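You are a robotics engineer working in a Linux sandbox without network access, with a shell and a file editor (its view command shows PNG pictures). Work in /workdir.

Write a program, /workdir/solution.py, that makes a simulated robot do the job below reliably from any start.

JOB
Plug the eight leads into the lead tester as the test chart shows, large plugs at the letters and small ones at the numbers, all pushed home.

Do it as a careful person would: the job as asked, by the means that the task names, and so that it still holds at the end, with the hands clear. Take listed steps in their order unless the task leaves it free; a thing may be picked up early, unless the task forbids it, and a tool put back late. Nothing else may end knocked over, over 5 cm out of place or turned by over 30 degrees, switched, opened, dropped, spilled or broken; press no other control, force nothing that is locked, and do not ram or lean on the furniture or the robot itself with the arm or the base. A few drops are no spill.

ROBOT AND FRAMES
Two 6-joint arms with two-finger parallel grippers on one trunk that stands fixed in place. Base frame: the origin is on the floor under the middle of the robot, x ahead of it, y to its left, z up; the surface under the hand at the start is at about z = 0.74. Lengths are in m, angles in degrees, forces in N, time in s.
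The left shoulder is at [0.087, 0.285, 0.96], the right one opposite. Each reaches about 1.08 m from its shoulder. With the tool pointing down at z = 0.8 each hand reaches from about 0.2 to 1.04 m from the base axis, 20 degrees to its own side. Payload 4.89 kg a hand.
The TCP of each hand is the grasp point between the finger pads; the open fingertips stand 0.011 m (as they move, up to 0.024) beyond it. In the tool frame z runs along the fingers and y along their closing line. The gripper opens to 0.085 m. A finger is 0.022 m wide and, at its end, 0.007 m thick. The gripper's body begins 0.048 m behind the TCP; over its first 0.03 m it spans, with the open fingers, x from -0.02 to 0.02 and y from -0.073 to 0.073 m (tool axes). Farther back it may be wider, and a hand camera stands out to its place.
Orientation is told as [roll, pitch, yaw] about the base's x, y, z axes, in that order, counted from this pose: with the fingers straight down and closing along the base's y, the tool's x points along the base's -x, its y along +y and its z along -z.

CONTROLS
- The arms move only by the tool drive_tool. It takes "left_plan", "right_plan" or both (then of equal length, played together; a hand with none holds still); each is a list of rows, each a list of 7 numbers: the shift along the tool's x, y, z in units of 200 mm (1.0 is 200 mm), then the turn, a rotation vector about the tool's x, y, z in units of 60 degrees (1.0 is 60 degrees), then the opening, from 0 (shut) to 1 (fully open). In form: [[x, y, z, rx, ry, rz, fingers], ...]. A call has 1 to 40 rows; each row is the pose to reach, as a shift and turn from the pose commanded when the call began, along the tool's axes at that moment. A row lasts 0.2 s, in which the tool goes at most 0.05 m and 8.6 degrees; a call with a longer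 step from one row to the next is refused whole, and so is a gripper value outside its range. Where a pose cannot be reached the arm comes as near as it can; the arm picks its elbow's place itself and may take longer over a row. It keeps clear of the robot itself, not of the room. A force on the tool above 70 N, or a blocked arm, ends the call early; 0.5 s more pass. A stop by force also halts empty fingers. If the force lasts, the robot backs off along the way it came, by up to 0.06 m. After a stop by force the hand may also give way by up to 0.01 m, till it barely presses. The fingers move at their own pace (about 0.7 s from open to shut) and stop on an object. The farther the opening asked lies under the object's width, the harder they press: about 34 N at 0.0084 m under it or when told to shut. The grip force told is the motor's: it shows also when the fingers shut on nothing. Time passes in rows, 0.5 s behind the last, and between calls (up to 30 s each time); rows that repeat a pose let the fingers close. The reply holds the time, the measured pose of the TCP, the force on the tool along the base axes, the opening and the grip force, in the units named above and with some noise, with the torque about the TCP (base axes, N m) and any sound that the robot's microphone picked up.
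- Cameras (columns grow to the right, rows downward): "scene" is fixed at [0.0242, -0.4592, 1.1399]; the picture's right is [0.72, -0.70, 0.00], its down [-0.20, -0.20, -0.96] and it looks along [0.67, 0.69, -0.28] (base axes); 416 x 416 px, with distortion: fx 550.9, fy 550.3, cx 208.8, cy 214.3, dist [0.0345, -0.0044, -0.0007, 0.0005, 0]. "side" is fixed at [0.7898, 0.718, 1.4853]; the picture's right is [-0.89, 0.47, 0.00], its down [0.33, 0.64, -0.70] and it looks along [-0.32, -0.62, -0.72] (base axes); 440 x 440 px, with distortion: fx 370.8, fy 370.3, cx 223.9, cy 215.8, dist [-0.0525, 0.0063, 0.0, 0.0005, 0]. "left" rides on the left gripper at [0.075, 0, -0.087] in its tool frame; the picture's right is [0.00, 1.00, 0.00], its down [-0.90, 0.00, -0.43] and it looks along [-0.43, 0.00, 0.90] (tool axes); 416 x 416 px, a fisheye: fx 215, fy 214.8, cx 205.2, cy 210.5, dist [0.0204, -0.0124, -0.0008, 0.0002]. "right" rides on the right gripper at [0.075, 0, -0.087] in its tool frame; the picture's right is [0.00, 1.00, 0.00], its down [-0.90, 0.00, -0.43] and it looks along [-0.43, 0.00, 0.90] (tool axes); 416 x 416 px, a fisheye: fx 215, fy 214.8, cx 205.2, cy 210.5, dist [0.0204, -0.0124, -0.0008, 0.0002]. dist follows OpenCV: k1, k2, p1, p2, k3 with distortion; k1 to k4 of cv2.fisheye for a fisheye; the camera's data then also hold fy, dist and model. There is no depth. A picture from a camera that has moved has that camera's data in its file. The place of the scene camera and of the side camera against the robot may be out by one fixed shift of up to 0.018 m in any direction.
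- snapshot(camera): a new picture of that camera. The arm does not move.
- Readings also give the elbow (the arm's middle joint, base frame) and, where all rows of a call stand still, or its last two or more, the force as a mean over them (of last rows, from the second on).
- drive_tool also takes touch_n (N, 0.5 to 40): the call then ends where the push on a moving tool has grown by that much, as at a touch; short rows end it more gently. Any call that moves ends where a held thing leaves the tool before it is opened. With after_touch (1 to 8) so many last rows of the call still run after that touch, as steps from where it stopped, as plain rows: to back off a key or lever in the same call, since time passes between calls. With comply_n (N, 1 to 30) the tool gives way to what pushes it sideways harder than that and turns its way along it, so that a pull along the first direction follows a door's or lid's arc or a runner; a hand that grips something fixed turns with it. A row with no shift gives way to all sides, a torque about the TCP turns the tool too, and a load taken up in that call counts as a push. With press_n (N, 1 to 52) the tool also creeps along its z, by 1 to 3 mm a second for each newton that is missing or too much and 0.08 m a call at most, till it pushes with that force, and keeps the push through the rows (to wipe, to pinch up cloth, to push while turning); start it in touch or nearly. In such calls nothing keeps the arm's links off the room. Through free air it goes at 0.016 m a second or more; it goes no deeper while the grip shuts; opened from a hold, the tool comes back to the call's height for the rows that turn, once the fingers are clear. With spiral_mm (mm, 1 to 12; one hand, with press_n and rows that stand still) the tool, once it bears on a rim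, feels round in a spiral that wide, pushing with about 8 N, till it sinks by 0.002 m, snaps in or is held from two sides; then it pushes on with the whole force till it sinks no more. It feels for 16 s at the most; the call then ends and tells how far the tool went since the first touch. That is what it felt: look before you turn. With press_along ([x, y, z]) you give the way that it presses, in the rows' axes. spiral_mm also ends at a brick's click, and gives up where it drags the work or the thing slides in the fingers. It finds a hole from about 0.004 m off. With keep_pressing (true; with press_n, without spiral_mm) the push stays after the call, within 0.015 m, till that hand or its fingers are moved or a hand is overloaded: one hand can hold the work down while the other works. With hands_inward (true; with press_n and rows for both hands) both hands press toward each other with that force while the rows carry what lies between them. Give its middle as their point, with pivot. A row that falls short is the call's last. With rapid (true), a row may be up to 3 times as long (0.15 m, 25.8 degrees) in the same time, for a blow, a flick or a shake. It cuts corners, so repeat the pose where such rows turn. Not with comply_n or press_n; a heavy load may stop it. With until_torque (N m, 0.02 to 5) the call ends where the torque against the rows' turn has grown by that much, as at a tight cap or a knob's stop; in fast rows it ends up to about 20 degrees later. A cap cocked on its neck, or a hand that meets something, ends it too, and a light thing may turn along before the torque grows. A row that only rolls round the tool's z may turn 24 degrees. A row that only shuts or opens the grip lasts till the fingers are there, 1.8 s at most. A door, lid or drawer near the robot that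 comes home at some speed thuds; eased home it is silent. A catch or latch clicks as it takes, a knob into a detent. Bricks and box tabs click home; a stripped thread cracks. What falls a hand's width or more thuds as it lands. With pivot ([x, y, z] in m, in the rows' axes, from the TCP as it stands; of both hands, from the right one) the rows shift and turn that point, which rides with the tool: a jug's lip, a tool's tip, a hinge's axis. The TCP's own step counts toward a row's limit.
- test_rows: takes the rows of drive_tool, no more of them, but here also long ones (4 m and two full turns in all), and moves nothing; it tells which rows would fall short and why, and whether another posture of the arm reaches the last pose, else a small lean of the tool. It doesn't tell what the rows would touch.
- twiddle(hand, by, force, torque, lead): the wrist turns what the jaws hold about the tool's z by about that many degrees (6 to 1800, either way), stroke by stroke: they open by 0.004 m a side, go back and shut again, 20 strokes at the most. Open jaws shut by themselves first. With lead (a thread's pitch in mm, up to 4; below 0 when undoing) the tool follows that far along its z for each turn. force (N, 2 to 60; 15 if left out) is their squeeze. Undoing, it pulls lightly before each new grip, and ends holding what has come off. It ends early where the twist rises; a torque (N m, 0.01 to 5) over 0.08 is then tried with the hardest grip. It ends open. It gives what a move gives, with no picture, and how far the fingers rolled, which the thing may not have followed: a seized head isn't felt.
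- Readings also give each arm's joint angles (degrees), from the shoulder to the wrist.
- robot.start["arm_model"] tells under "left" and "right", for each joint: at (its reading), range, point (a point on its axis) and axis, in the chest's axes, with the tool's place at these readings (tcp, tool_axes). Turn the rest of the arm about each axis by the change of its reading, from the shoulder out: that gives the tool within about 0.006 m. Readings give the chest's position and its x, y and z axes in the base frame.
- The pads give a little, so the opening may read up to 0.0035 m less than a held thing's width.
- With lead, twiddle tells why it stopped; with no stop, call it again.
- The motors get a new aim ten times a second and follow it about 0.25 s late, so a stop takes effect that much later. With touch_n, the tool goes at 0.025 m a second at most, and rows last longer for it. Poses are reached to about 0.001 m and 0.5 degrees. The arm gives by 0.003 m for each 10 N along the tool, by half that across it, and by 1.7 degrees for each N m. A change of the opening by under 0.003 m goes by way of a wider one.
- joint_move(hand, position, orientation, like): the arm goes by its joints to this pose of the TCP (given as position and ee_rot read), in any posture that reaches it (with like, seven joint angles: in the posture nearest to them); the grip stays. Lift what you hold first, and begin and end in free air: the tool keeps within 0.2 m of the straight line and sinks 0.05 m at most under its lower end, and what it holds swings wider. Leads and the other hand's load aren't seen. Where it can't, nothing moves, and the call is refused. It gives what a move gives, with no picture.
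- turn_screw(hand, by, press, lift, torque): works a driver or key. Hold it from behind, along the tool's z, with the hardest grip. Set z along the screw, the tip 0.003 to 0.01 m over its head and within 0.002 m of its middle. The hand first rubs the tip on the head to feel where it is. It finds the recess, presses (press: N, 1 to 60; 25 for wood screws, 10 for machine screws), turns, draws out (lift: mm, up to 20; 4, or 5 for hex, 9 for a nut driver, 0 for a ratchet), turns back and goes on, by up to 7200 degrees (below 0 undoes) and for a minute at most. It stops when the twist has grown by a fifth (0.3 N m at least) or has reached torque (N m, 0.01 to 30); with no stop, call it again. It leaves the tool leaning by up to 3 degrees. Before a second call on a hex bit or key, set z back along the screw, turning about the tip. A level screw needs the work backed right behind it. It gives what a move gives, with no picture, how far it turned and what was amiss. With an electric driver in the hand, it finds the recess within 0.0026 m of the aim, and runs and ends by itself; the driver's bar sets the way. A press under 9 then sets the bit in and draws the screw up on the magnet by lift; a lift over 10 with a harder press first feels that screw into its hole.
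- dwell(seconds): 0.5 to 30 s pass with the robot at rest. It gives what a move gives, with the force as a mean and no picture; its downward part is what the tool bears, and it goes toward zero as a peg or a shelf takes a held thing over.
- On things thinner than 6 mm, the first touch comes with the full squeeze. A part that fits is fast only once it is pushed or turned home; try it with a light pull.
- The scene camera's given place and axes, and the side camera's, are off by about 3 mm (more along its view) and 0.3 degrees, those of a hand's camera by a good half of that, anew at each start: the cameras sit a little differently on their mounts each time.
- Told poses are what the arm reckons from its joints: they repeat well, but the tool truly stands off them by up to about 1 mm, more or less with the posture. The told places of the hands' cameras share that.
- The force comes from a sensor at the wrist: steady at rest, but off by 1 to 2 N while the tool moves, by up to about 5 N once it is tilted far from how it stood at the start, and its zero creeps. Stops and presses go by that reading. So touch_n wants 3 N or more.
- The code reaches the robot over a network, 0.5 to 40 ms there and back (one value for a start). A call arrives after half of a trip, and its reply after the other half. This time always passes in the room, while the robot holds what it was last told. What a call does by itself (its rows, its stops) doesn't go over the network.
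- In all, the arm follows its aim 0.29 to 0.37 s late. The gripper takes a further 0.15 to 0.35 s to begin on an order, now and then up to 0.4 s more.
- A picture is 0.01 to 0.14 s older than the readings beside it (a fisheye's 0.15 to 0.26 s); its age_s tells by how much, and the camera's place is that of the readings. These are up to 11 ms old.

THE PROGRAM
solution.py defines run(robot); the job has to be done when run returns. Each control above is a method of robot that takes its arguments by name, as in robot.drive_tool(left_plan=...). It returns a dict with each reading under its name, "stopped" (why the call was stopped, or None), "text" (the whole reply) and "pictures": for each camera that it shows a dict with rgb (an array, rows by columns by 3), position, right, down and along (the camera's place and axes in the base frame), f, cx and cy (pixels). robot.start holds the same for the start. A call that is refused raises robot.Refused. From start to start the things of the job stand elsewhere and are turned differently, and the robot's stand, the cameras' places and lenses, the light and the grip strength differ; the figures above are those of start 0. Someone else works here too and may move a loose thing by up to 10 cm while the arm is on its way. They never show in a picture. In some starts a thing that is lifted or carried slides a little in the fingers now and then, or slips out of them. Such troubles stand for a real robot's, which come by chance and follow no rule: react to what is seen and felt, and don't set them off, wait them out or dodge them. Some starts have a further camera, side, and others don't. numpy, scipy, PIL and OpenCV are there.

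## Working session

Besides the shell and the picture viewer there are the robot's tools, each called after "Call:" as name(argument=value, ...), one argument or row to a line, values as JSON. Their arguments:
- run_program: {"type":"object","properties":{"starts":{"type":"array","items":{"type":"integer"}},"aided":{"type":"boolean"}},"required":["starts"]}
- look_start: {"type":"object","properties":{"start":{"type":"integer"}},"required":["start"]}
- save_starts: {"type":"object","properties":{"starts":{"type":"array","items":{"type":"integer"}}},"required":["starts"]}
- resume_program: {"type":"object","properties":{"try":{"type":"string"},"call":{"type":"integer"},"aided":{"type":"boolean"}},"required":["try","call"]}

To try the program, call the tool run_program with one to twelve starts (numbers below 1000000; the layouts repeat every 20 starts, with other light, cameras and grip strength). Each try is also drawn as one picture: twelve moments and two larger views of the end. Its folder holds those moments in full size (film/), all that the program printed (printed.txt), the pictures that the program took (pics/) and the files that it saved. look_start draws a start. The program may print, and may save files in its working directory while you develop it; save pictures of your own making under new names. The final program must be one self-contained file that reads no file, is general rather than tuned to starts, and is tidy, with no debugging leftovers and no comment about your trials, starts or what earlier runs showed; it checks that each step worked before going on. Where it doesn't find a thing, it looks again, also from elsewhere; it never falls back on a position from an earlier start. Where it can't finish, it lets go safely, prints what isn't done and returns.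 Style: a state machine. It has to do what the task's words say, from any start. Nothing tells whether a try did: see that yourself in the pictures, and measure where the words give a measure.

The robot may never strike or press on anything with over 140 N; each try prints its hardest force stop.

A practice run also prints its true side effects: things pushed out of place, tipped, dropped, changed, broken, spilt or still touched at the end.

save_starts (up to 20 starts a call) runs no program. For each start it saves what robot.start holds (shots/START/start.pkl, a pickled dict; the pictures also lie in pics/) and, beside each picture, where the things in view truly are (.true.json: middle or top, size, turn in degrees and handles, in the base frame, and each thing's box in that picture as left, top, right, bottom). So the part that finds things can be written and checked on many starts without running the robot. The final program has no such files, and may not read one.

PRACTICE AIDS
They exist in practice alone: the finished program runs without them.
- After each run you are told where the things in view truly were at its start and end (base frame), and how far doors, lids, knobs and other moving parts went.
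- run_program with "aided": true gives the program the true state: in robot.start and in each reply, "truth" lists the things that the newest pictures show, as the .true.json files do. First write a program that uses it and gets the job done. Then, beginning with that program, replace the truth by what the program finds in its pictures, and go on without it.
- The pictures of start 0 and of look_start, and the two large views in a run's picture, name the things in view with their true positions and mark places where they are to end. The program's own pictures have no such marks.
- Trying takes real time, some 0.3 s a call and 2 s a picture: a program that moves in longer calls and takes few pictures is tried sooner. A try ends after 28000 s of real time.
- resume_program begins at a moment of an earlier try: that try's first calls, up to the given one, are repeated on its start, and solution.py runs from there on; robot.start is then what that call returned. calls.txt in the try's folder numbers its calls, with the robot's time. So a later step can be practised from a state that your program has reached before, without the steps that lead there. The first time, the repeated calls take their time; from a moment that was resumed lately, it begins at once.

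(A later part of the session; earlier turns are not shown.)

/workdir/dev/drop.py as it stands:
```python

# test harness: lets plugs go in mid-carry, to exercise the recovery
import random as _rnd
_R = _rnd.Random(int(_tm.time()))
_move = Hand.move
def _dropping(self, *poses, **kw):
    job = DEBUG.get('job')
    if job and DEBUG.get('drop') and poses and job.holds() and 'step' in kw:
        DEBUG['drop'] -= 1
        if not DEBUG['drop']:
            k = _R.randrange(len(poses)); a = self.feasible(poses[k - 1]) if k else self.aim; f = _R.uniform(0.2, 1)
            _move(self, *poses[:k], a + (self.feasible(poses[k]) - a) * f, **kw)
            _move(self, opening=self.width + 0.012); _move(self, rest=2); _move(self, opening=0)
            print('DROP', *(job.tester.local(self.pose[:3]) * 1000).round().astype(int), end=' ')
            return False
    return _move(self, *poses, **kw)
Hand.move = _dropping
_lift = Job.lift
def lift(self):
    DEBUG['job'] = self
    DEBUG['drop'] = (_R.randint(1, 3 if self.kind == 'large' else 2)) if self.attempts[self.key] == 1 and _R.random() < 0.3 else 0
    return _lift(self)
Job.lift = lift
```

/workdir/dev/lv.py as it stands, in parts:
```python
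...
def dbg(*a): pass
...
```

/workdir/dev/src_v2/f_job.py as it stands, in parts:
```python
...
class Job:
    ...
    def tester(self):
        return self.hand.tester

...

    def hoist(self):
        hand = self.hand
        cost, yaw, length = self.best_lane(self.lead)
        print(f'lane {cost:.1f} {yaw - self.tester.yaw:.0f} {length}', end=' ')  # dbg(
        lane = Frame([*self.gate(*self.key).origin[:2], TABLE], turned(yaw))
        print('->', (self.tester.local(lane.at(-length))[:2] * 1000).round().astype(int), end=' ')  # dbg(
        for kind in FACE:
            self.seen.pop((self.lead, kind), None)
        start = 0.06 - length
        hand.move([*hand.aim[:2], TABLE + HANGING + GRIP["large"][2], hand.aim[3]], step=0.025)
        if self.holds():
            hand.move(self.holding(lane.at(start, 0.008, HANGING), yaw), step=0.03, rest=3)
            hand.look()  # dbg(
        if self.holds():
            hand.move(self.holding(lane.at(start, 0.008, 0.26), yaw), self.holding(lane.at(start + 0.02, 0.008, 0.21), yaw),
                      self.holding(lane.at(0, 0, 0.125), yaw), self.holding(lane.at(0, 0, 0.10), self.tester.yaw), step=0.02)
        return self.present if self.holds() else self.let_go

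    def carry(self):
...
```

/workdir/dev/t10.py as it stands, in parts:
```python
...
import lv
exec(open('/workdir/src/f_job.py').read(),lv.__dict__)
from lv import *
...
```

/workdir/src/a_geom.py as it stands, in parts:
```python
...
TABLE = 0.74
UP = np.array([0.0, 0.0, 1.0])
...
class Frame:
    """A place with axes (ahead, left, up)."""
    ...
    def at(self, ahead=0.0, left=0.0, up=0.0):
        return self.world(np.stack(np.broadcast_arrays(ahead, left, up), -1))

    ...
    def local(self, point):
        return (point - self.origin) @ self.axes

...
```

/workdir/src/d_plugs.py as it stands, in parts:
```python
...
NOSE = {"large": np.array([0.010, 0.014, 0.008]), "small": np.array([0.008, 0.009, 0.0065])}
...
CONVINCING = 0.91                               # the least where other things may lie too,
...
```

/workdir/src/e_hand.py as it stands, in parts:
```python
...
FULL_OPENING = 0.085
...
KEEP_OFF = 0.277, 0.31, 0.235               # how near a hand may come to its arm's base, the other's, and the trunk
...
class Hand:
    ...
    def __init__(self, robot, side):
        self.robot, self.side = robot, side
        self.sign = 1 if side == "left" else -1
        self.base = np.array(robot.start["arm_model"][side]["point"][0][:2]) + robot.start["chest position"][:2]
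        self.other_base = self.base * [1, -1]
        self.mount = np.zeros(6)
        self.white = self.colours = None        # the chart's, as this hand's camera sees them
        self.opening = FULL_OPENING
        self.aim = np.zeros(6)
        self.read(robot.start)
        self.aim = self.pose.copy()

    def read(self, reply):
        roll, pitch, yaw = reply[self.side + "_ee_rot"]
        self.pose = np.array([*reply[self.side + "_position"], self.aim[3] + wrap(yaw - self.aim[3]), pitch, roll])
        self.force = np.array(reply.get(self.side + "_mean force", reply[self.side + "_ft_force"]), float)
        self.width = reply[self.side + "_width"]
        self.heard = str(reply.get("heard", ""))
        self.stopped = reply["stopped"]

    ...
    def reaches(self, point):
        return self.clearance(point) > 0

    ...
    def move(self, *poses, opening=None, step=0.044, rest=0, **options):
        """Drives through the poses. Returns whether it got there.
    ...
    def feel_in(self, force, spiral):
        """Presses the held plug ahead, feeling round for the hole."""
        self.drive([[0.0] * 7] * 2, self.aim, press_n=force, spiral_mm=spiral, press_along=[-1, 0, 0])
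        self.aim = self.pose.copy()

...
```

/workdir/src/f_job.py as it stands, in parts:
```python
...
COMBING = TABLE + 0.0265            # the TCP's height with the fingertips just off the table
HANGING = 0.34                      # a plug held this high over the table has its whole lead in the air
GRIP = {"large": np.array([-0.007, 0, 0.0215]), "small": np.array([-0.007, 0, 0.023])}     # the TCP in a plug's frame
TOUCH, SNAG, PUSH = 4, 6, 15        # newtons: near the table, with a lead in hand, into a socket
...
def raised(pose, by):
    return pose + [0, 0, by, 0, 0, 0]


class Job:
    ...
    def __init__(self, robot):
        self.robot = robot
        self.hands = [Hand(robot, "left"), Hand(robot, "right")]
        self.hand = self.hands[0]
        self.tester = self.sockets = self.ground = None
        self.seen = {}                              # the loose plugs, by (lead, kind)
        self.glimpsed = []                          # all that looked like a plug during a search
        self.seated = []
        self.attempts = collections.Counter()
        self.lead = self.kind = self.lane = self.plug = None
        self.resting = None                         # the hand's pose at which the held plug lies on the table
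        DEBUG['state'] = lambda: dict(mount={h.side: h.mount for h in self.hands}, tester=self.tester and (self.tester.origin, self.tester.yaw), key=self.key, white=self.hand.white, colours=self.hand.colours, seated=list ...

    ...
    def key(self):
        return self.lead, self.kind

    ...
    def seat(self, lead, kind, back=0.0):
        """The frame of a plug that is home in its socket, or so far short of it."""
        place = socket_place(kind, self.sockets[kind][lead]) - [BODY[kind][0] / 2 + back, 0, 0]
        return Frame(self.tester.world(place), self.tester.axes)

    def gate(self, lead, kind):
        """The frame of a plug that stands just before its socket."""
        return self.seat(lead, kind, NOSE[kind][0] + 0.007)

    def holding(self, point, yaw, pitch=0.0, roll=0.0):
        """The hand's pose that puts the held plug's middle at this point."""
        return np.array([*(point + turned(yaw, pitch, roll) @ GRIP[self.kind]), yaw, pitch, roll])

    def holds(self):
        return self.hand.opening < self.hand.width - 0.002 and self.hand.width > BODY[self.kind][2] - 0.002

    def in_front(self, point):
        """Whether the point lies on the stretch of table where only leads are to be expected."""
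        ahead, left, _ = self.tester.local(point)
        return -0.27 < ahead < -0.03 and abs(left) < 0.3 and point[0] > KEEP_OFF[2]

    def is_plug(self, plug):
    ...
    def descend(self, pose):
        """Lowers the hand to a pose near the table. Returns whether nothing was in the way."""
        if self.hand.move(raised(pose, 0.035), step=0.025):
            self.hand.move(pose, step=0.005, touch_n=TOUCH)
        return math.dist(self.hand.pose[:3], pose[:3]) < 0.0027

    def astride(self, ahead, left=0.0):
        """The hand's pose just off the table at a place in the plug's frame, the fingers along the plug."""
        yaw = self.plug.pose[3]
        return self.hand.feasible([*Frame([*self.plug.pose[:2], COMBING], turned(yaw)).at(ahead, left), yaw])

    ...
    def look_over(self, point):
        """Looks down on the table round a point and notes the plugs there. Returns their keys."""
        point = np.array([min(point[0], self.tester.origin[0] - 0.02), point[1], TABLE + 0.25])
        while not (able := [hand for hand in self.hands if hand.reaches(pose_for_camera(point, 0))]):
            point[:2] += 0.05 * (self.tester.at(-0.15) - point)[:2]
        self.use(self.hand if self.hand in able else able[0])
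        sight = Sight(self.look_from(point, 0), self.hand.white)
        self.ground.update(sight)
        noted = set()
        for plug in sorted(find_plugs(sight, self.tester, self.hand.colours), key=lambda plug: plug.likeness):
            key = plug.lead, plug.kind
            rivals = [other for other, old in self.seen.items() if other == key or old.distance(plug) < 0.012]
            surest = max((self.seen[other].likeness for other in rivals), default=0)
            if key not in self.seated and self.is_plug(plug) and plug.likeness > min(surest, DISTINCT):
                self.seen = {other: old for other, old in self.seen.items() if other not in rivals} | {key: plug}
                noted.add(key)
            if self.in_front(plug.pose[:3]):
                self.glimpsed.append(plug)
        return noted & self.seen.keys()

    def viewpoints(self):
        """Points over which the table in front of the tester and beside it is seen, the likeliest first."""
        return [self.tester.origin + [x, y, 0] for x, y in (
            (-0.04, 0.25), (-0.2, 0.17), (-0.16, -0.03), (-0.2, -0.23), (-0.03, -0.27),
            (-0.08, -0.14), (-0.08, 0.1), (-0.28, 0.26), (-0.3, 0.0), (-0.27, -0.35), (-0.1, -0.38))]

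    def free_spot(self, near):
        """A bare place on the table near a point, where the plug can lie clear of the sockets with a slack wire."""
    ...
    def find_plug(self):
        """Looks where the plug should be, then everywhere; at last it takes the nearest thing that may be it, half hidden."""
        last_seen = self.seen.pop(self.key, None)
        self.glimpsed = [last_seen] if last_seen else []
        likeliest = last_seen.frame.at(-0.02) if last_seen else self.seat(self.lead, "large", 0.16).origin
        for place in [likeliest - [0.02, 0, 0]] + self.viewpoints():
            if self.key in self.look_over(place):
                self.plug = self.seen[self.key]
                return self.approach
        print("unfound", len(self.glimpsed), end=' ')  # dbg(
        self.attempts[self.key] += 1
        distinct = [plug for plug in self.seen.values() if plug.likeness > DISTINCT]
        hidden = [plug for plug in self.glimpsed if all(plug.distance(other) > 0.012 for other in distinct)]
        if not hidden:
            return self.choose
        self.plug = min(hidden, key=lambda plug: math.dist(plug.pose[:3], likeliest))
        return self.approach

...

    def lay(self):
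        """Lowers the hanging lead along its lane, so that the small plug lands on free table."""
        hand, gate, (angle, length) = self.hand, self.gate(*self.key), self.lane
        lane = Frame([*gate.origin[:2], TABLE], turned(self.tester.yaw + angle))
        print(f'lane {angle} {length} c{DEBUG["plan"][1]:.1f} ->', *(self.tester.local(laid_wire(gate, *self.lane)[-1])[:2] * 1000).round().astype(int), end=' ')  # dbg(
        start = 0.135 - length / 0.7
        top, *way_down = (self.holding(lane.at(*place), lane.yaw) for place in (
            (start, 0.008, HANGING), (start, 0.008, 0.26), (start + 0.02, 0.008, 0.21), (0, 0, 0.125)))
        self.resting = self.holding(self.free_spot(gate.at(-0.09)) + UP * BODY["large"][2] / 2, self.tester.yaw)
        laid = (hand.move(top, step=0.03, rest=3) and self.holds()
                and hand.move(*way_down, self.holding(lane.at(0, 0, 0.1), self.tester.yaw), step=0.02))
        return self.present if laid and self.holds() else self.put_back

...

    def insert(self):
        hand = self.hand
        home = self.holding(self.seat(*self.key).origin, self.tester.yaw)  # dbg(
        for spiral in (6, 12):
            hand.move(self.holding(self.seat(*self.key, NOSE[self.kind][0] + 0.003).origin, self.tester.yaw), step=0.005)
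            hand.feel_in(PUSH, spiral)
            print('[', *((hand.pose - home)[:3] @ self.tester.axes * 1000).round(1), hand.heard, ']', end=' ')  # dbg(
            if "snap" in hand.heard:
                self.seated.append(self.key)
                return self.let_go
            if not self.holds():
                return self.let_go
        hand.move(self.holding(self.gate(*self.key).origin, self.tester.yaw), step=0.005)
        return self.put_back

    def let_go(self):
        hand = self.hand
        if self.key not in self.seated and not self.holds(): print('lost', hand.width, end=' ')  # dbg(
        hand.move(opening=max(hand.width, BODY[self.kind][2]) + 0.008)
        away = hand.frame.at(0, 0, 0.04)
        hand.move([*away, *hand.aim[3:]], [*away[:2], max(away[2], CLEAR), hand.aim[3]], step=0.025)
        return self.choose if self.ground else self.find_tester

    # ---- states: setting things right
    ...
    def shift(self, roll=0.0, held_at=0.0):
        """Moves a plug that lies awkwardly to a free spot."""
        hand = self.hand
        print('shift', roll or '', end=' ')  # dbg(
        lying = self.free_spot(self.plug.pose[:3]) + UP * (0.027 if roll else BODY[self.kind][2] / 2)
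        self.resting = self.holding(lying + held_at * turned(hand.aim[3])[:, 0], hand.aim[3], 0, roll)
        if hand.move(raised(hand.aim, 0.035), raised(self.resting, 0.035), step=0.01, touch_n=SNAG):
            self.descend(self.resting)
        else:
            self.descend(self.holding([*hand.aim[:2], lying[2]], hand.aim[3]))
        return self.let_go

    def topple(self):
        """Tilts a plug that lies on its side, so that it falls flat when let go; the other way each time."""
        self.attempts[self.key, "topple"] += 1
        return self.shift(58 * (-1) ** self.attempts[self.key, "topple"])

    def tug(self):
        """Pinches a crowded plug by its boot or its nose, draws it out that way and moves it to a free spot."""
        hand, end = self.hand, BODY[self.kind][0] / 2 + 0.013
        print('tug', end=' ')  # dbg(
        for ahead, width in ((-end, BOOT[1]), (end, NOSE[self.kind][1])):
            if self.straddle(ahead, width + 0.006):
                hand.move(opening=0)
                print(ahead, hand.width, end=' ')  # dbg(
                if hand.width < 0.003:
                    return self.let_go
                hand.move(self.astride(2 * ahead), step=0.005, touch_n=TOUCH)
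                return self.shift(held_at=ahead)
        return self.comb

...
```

View /workdir/v/a.png

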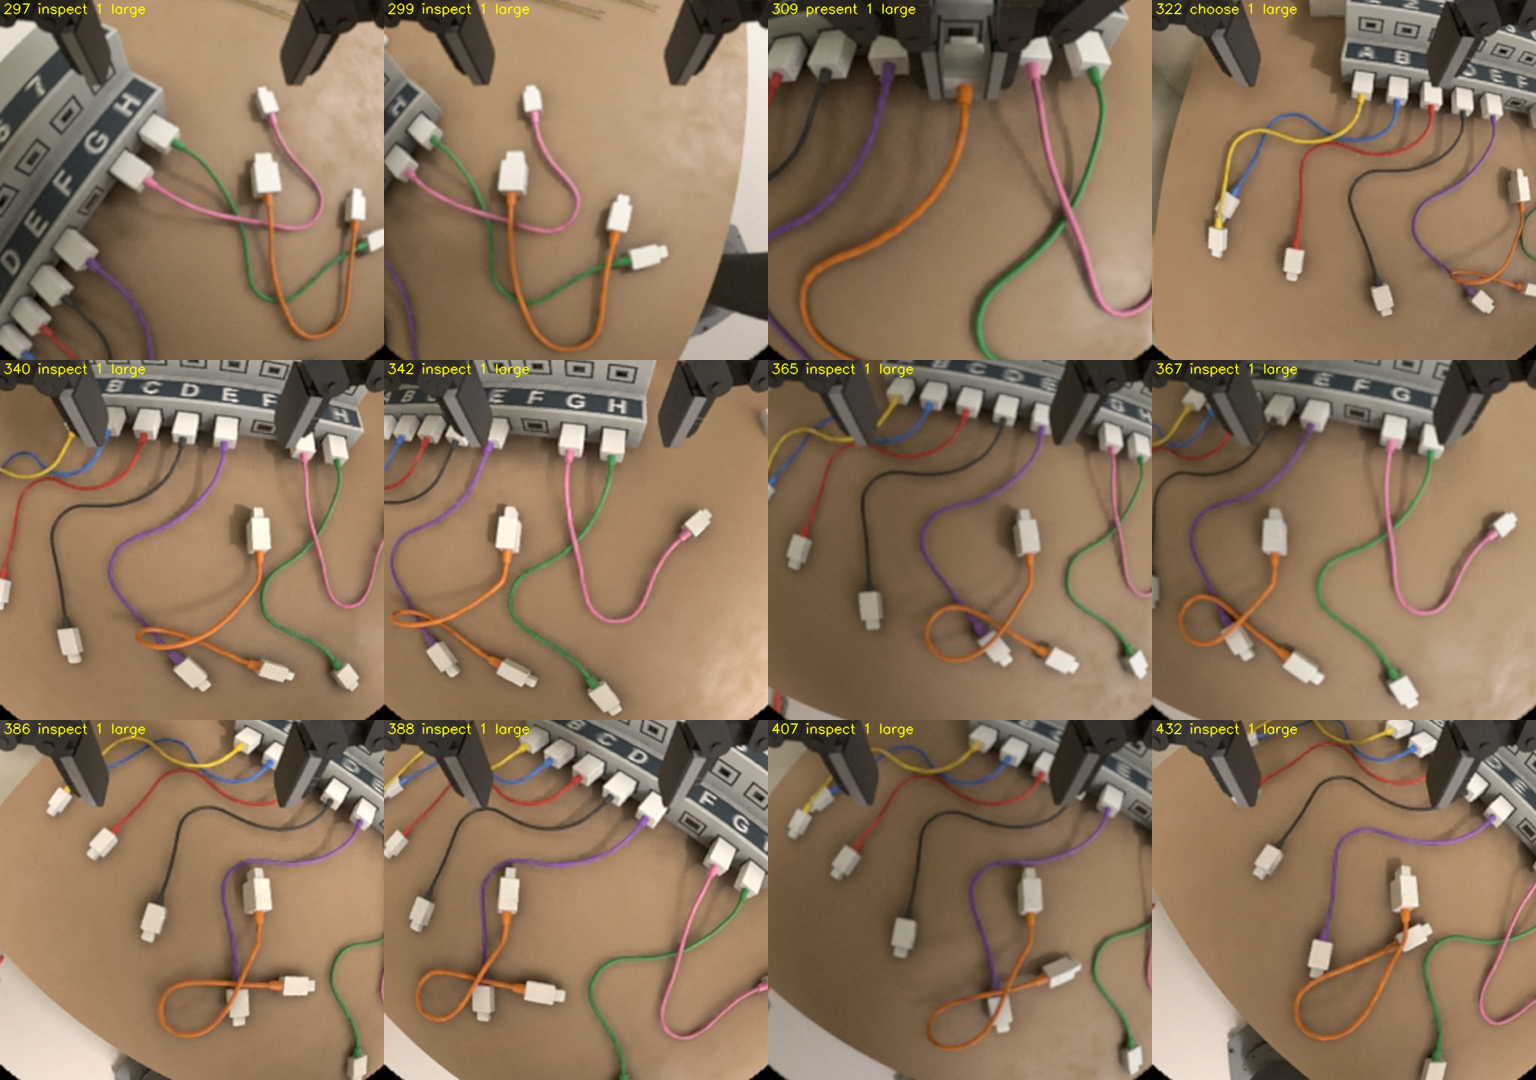

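View /workdir/v/b.png

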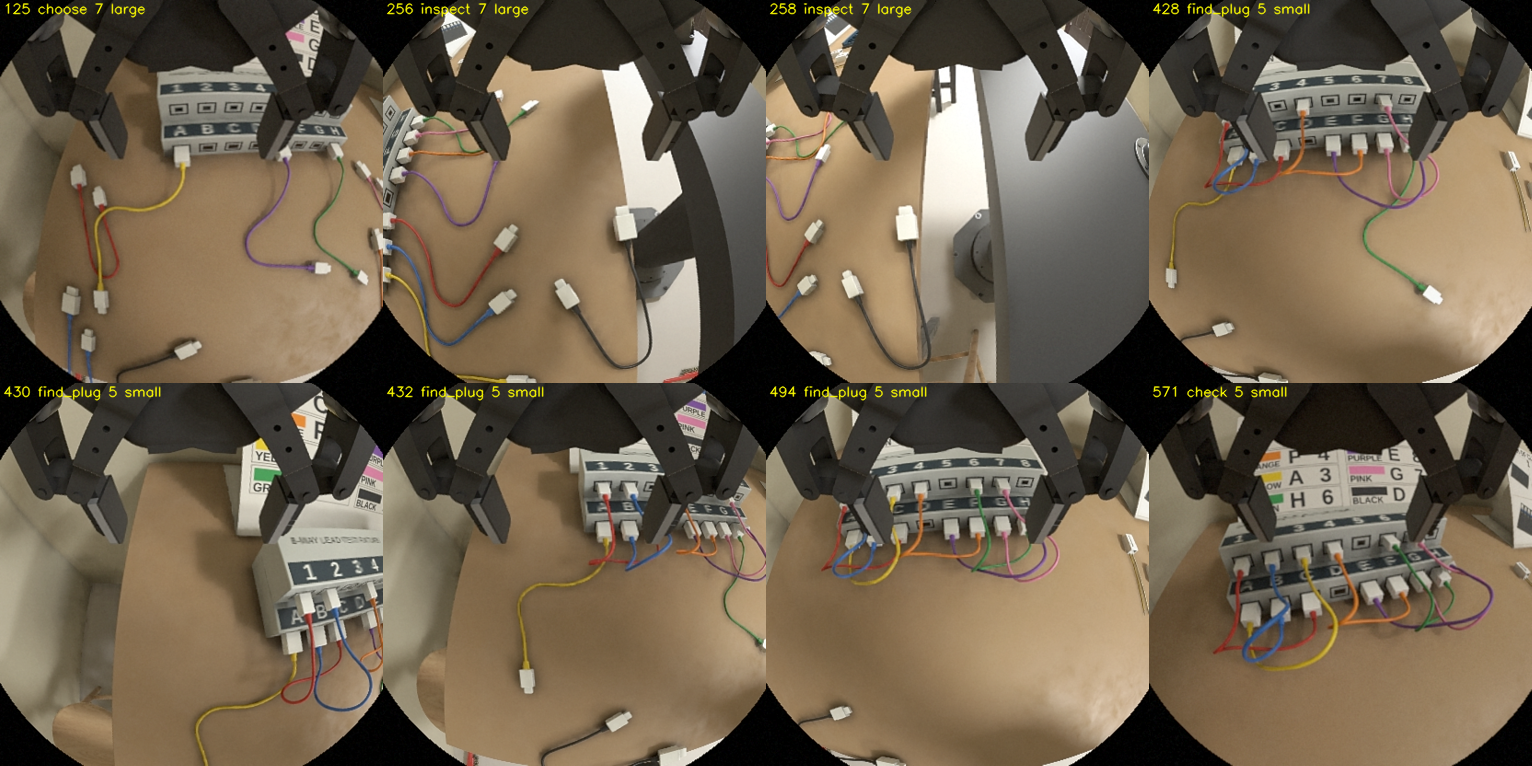

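```bash
cd /workdir && python - <<'E'
def rep(a,b,n=1):
    global s
    assert s.count(a)==n,(s.count(a),a)
    s=s.replace(a,b)
p='src/f_job.py'; s=open(p).read()
rep('''        return -0.27 < ahead < -0.03 and abs(left) < 0.3 and point[0] > KEEP_OFF[2]
''','''        return ahead < -0.03 and abs(left) < 0.3 and point[0] > KEEP_OFF[2]
''')
rep('''        for place in [likeliest - [0.02, 0, 0]] + self.viewpoints():
            if self.key in self.look_over(place):
                self.plug = self.seen[self.key]
                return self.approach
''','''        for place in [likeliest - [0.02, 0, 0]] + self.viewpoints():
            self.look_over(place)
            if self.key in self.seen and self.seen[self.key].likeness > CONVINCING:
                break
        if self.key in self.seen:
            self.plug = self.seen[self.key]
            return self.approach
''')
rep('''        """Looks down on the table round a point and notes the plugs there. Returns their keys."""''','''        """Looks down on the table round a point and notes the plugs there."""''')
rep('''        noted = set()
''','')
rep('''                noted.add(key)
''','')
rep('''        return noted & self.seen.keys()
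''','')
i=s.index('    def lift(self):'); j=s.index('    def lay(self):')
s=s[:i]+'''    def lift(self):
        if not self.hoist():
            return self.put_back
        return self.lay if self.kind == "large" else self.carry

'''+s[j:]
rep('''    def astride(self''','''    def hoist(self):
        """Lifts the held plug; returns whether it came up freely.

        A large plug goes up till its whole lead hangs, a small one toward its large one, so that its wire is slack.
        """
        hand = self.hand
        top = np.array([*hand.aim[:2], TABLE + HANGING + GRIP["large"][2], hand.aim[3], 0, 0])
        way = self.seat(self.lead, "large").origin - hand.aim[:3]
        if self.kind == "small":
            top[:3] = *(hand.aim[:3] + 0.45 * way)[:2], TABLE + 0.17
        elif not hand.reaches(top):
            top[:2] += 0.5 * way[:2]
        lifted = hand.move(raised(hand.aim, 0.04), top, step=0.01, touch_n=SNAG)
        self.seen = {key: plug for key, plug in self.seen.items() if key[0] != self.lead}
        print("snag", hand.force.round(), round(hand.pose[2] - TABLE, 2), end=' ') if not lifted else 0  # dbg(
        return lifted and self.holds()

    def astride(self''')
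i=s.index('    def insert(self):'); j=s.index('    def let_go(self):')
s=s[:i]+'''    def insert(self):
        """Pushes the plug in till it snaps. One that is cocked gets a loose grip for a moment, to right itself."""
        hand = self.hand
        home = self.holding(self.seat(*self.key).origin, self.tester.yaw)  # dbg(
        for spiral, afresh in ((6, True), (3, False), (12, True), (3, False)):
            if afresh:
                hand.move(self.holding(self.seat(*self.key, NOSE[self.kind][0] + 0.003).origin, self.tester.yaw),
                          step=0.005)
            else:
                hand.move(opening=hand.width - 0.001)
                hand.move([*hand.aim[:3], self.tester.yaw], opening=0, rest=6)
            if "snap" not in hand.heard:
                hand.feel_in(PUSH, spiral)
            print('[', *((hand.pose - home)[:3] @ self.tester.axes * 1000).round(1), hand.heard, ']', end=' ')  # dbg(
            if "snap" in hand.heard:
                self.seated.append(self.key)
                return self.let_go
            if not self.holds():
                return self.let_go
        hand.move(self.holding(self.gate(*self.key).origin, self.tester.yaw), step=0.005)
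        return self.put_back

'''+s[j:]
i=s.index('    def topple(self):'); j=s.index('    def tug(self):')
s=s[:i]+'''    def topple(self):
        """Tilts a plug that lies on its side, so that it falls flat when let go; the other way each time.

        A large plug is tilted while its lead hangs, so that no twist in the wire rolls it back.
        """
        hand, yaw = self.hand, self.tester.yaw
        roll = math.copysign(58, self.tester.local(hand.aim[:3])[1]) * (-1) ** self.attempts[self.key, "topple"]
        self.attempts[self.key, "topple"] += 1
        if self.kind == "small":
            return self.shift(roll)
        print('topple', roll, end=' ')  # dbg(
        spot = Frame(self.free_spot(self.gate(*self.key).at(-0.06)) + UP * TILTED, self.tester.axes)
        if not (self.hoist() and hand.move(self.holding(spot.at(-0.07, 0, 0.28), yaw, 0, roll), step=0.03, rest=3)):
            return self.put_back
        self.descend(self.holding(spot.origin, yaw, 0, roll))
        return self.let_go

'''+s[j:]
rep("(0.027 if roll else","(TILTED if roll else")
rep('''HANGING = 0.34 ''','''TILTED = 0.027                      # a plug held this high over the table leaves room for the tilted gripper
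HANGING = 0.34 ''')
rep("self.free_spot(gate.at(-0.09))","self.free_spot(gate.at(-0.05))")
open(p,'w').write(s)
p='src/e_hand.py'; s=open(p).read()
rep('''        self.heard = str(reply.get("heard", ""))
''','''        self.snapped |= "snap" in str(reply.get("heard"))
        self.heard = str(reply.get("heard", ""))  # dbg(
''')
rep('''        self.opening = FULL_OPENING
''','''        self.opening = FULL_OPENING
        self.snapped = False                    # whether a snap was heard since this was cleared
''')
open(p,'w').write(s)
p='src/f_job.py'; s=open(p).read()
rep('''            if "snap" not in hand.heard:''','''            if not hand.snapped:''')
rep('''            if "snap" in hand.heard:''','''            if hand.snapped:''')
rep('''        hand = self.hand
        home = ''','''        hand = self.hand
        hand.snapped = False
        home = ''')
open(p,'w').write(s)
E
sed -i 's/^_lift = Job.lift/_lift = Job.lift/' dev/drop.py
python dev/resume.py 022_start74 319; grep -n "^ *319\|^319" runs/022_start74/calls.txt; sed -n 1,3p runs/022_start74/calls.txt
```

```text
1314 solution.py
[(7, 'large'), (0, 'large'), (4, 'large'), (5, 'large'), (3, 'large'), (2, 'large'), (6, 'large')] right
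319:319 702.9 s drive_tool
1 3.5 s drive_tool
2 5.8 s drive_tool
3 5.9 s snapshot
```

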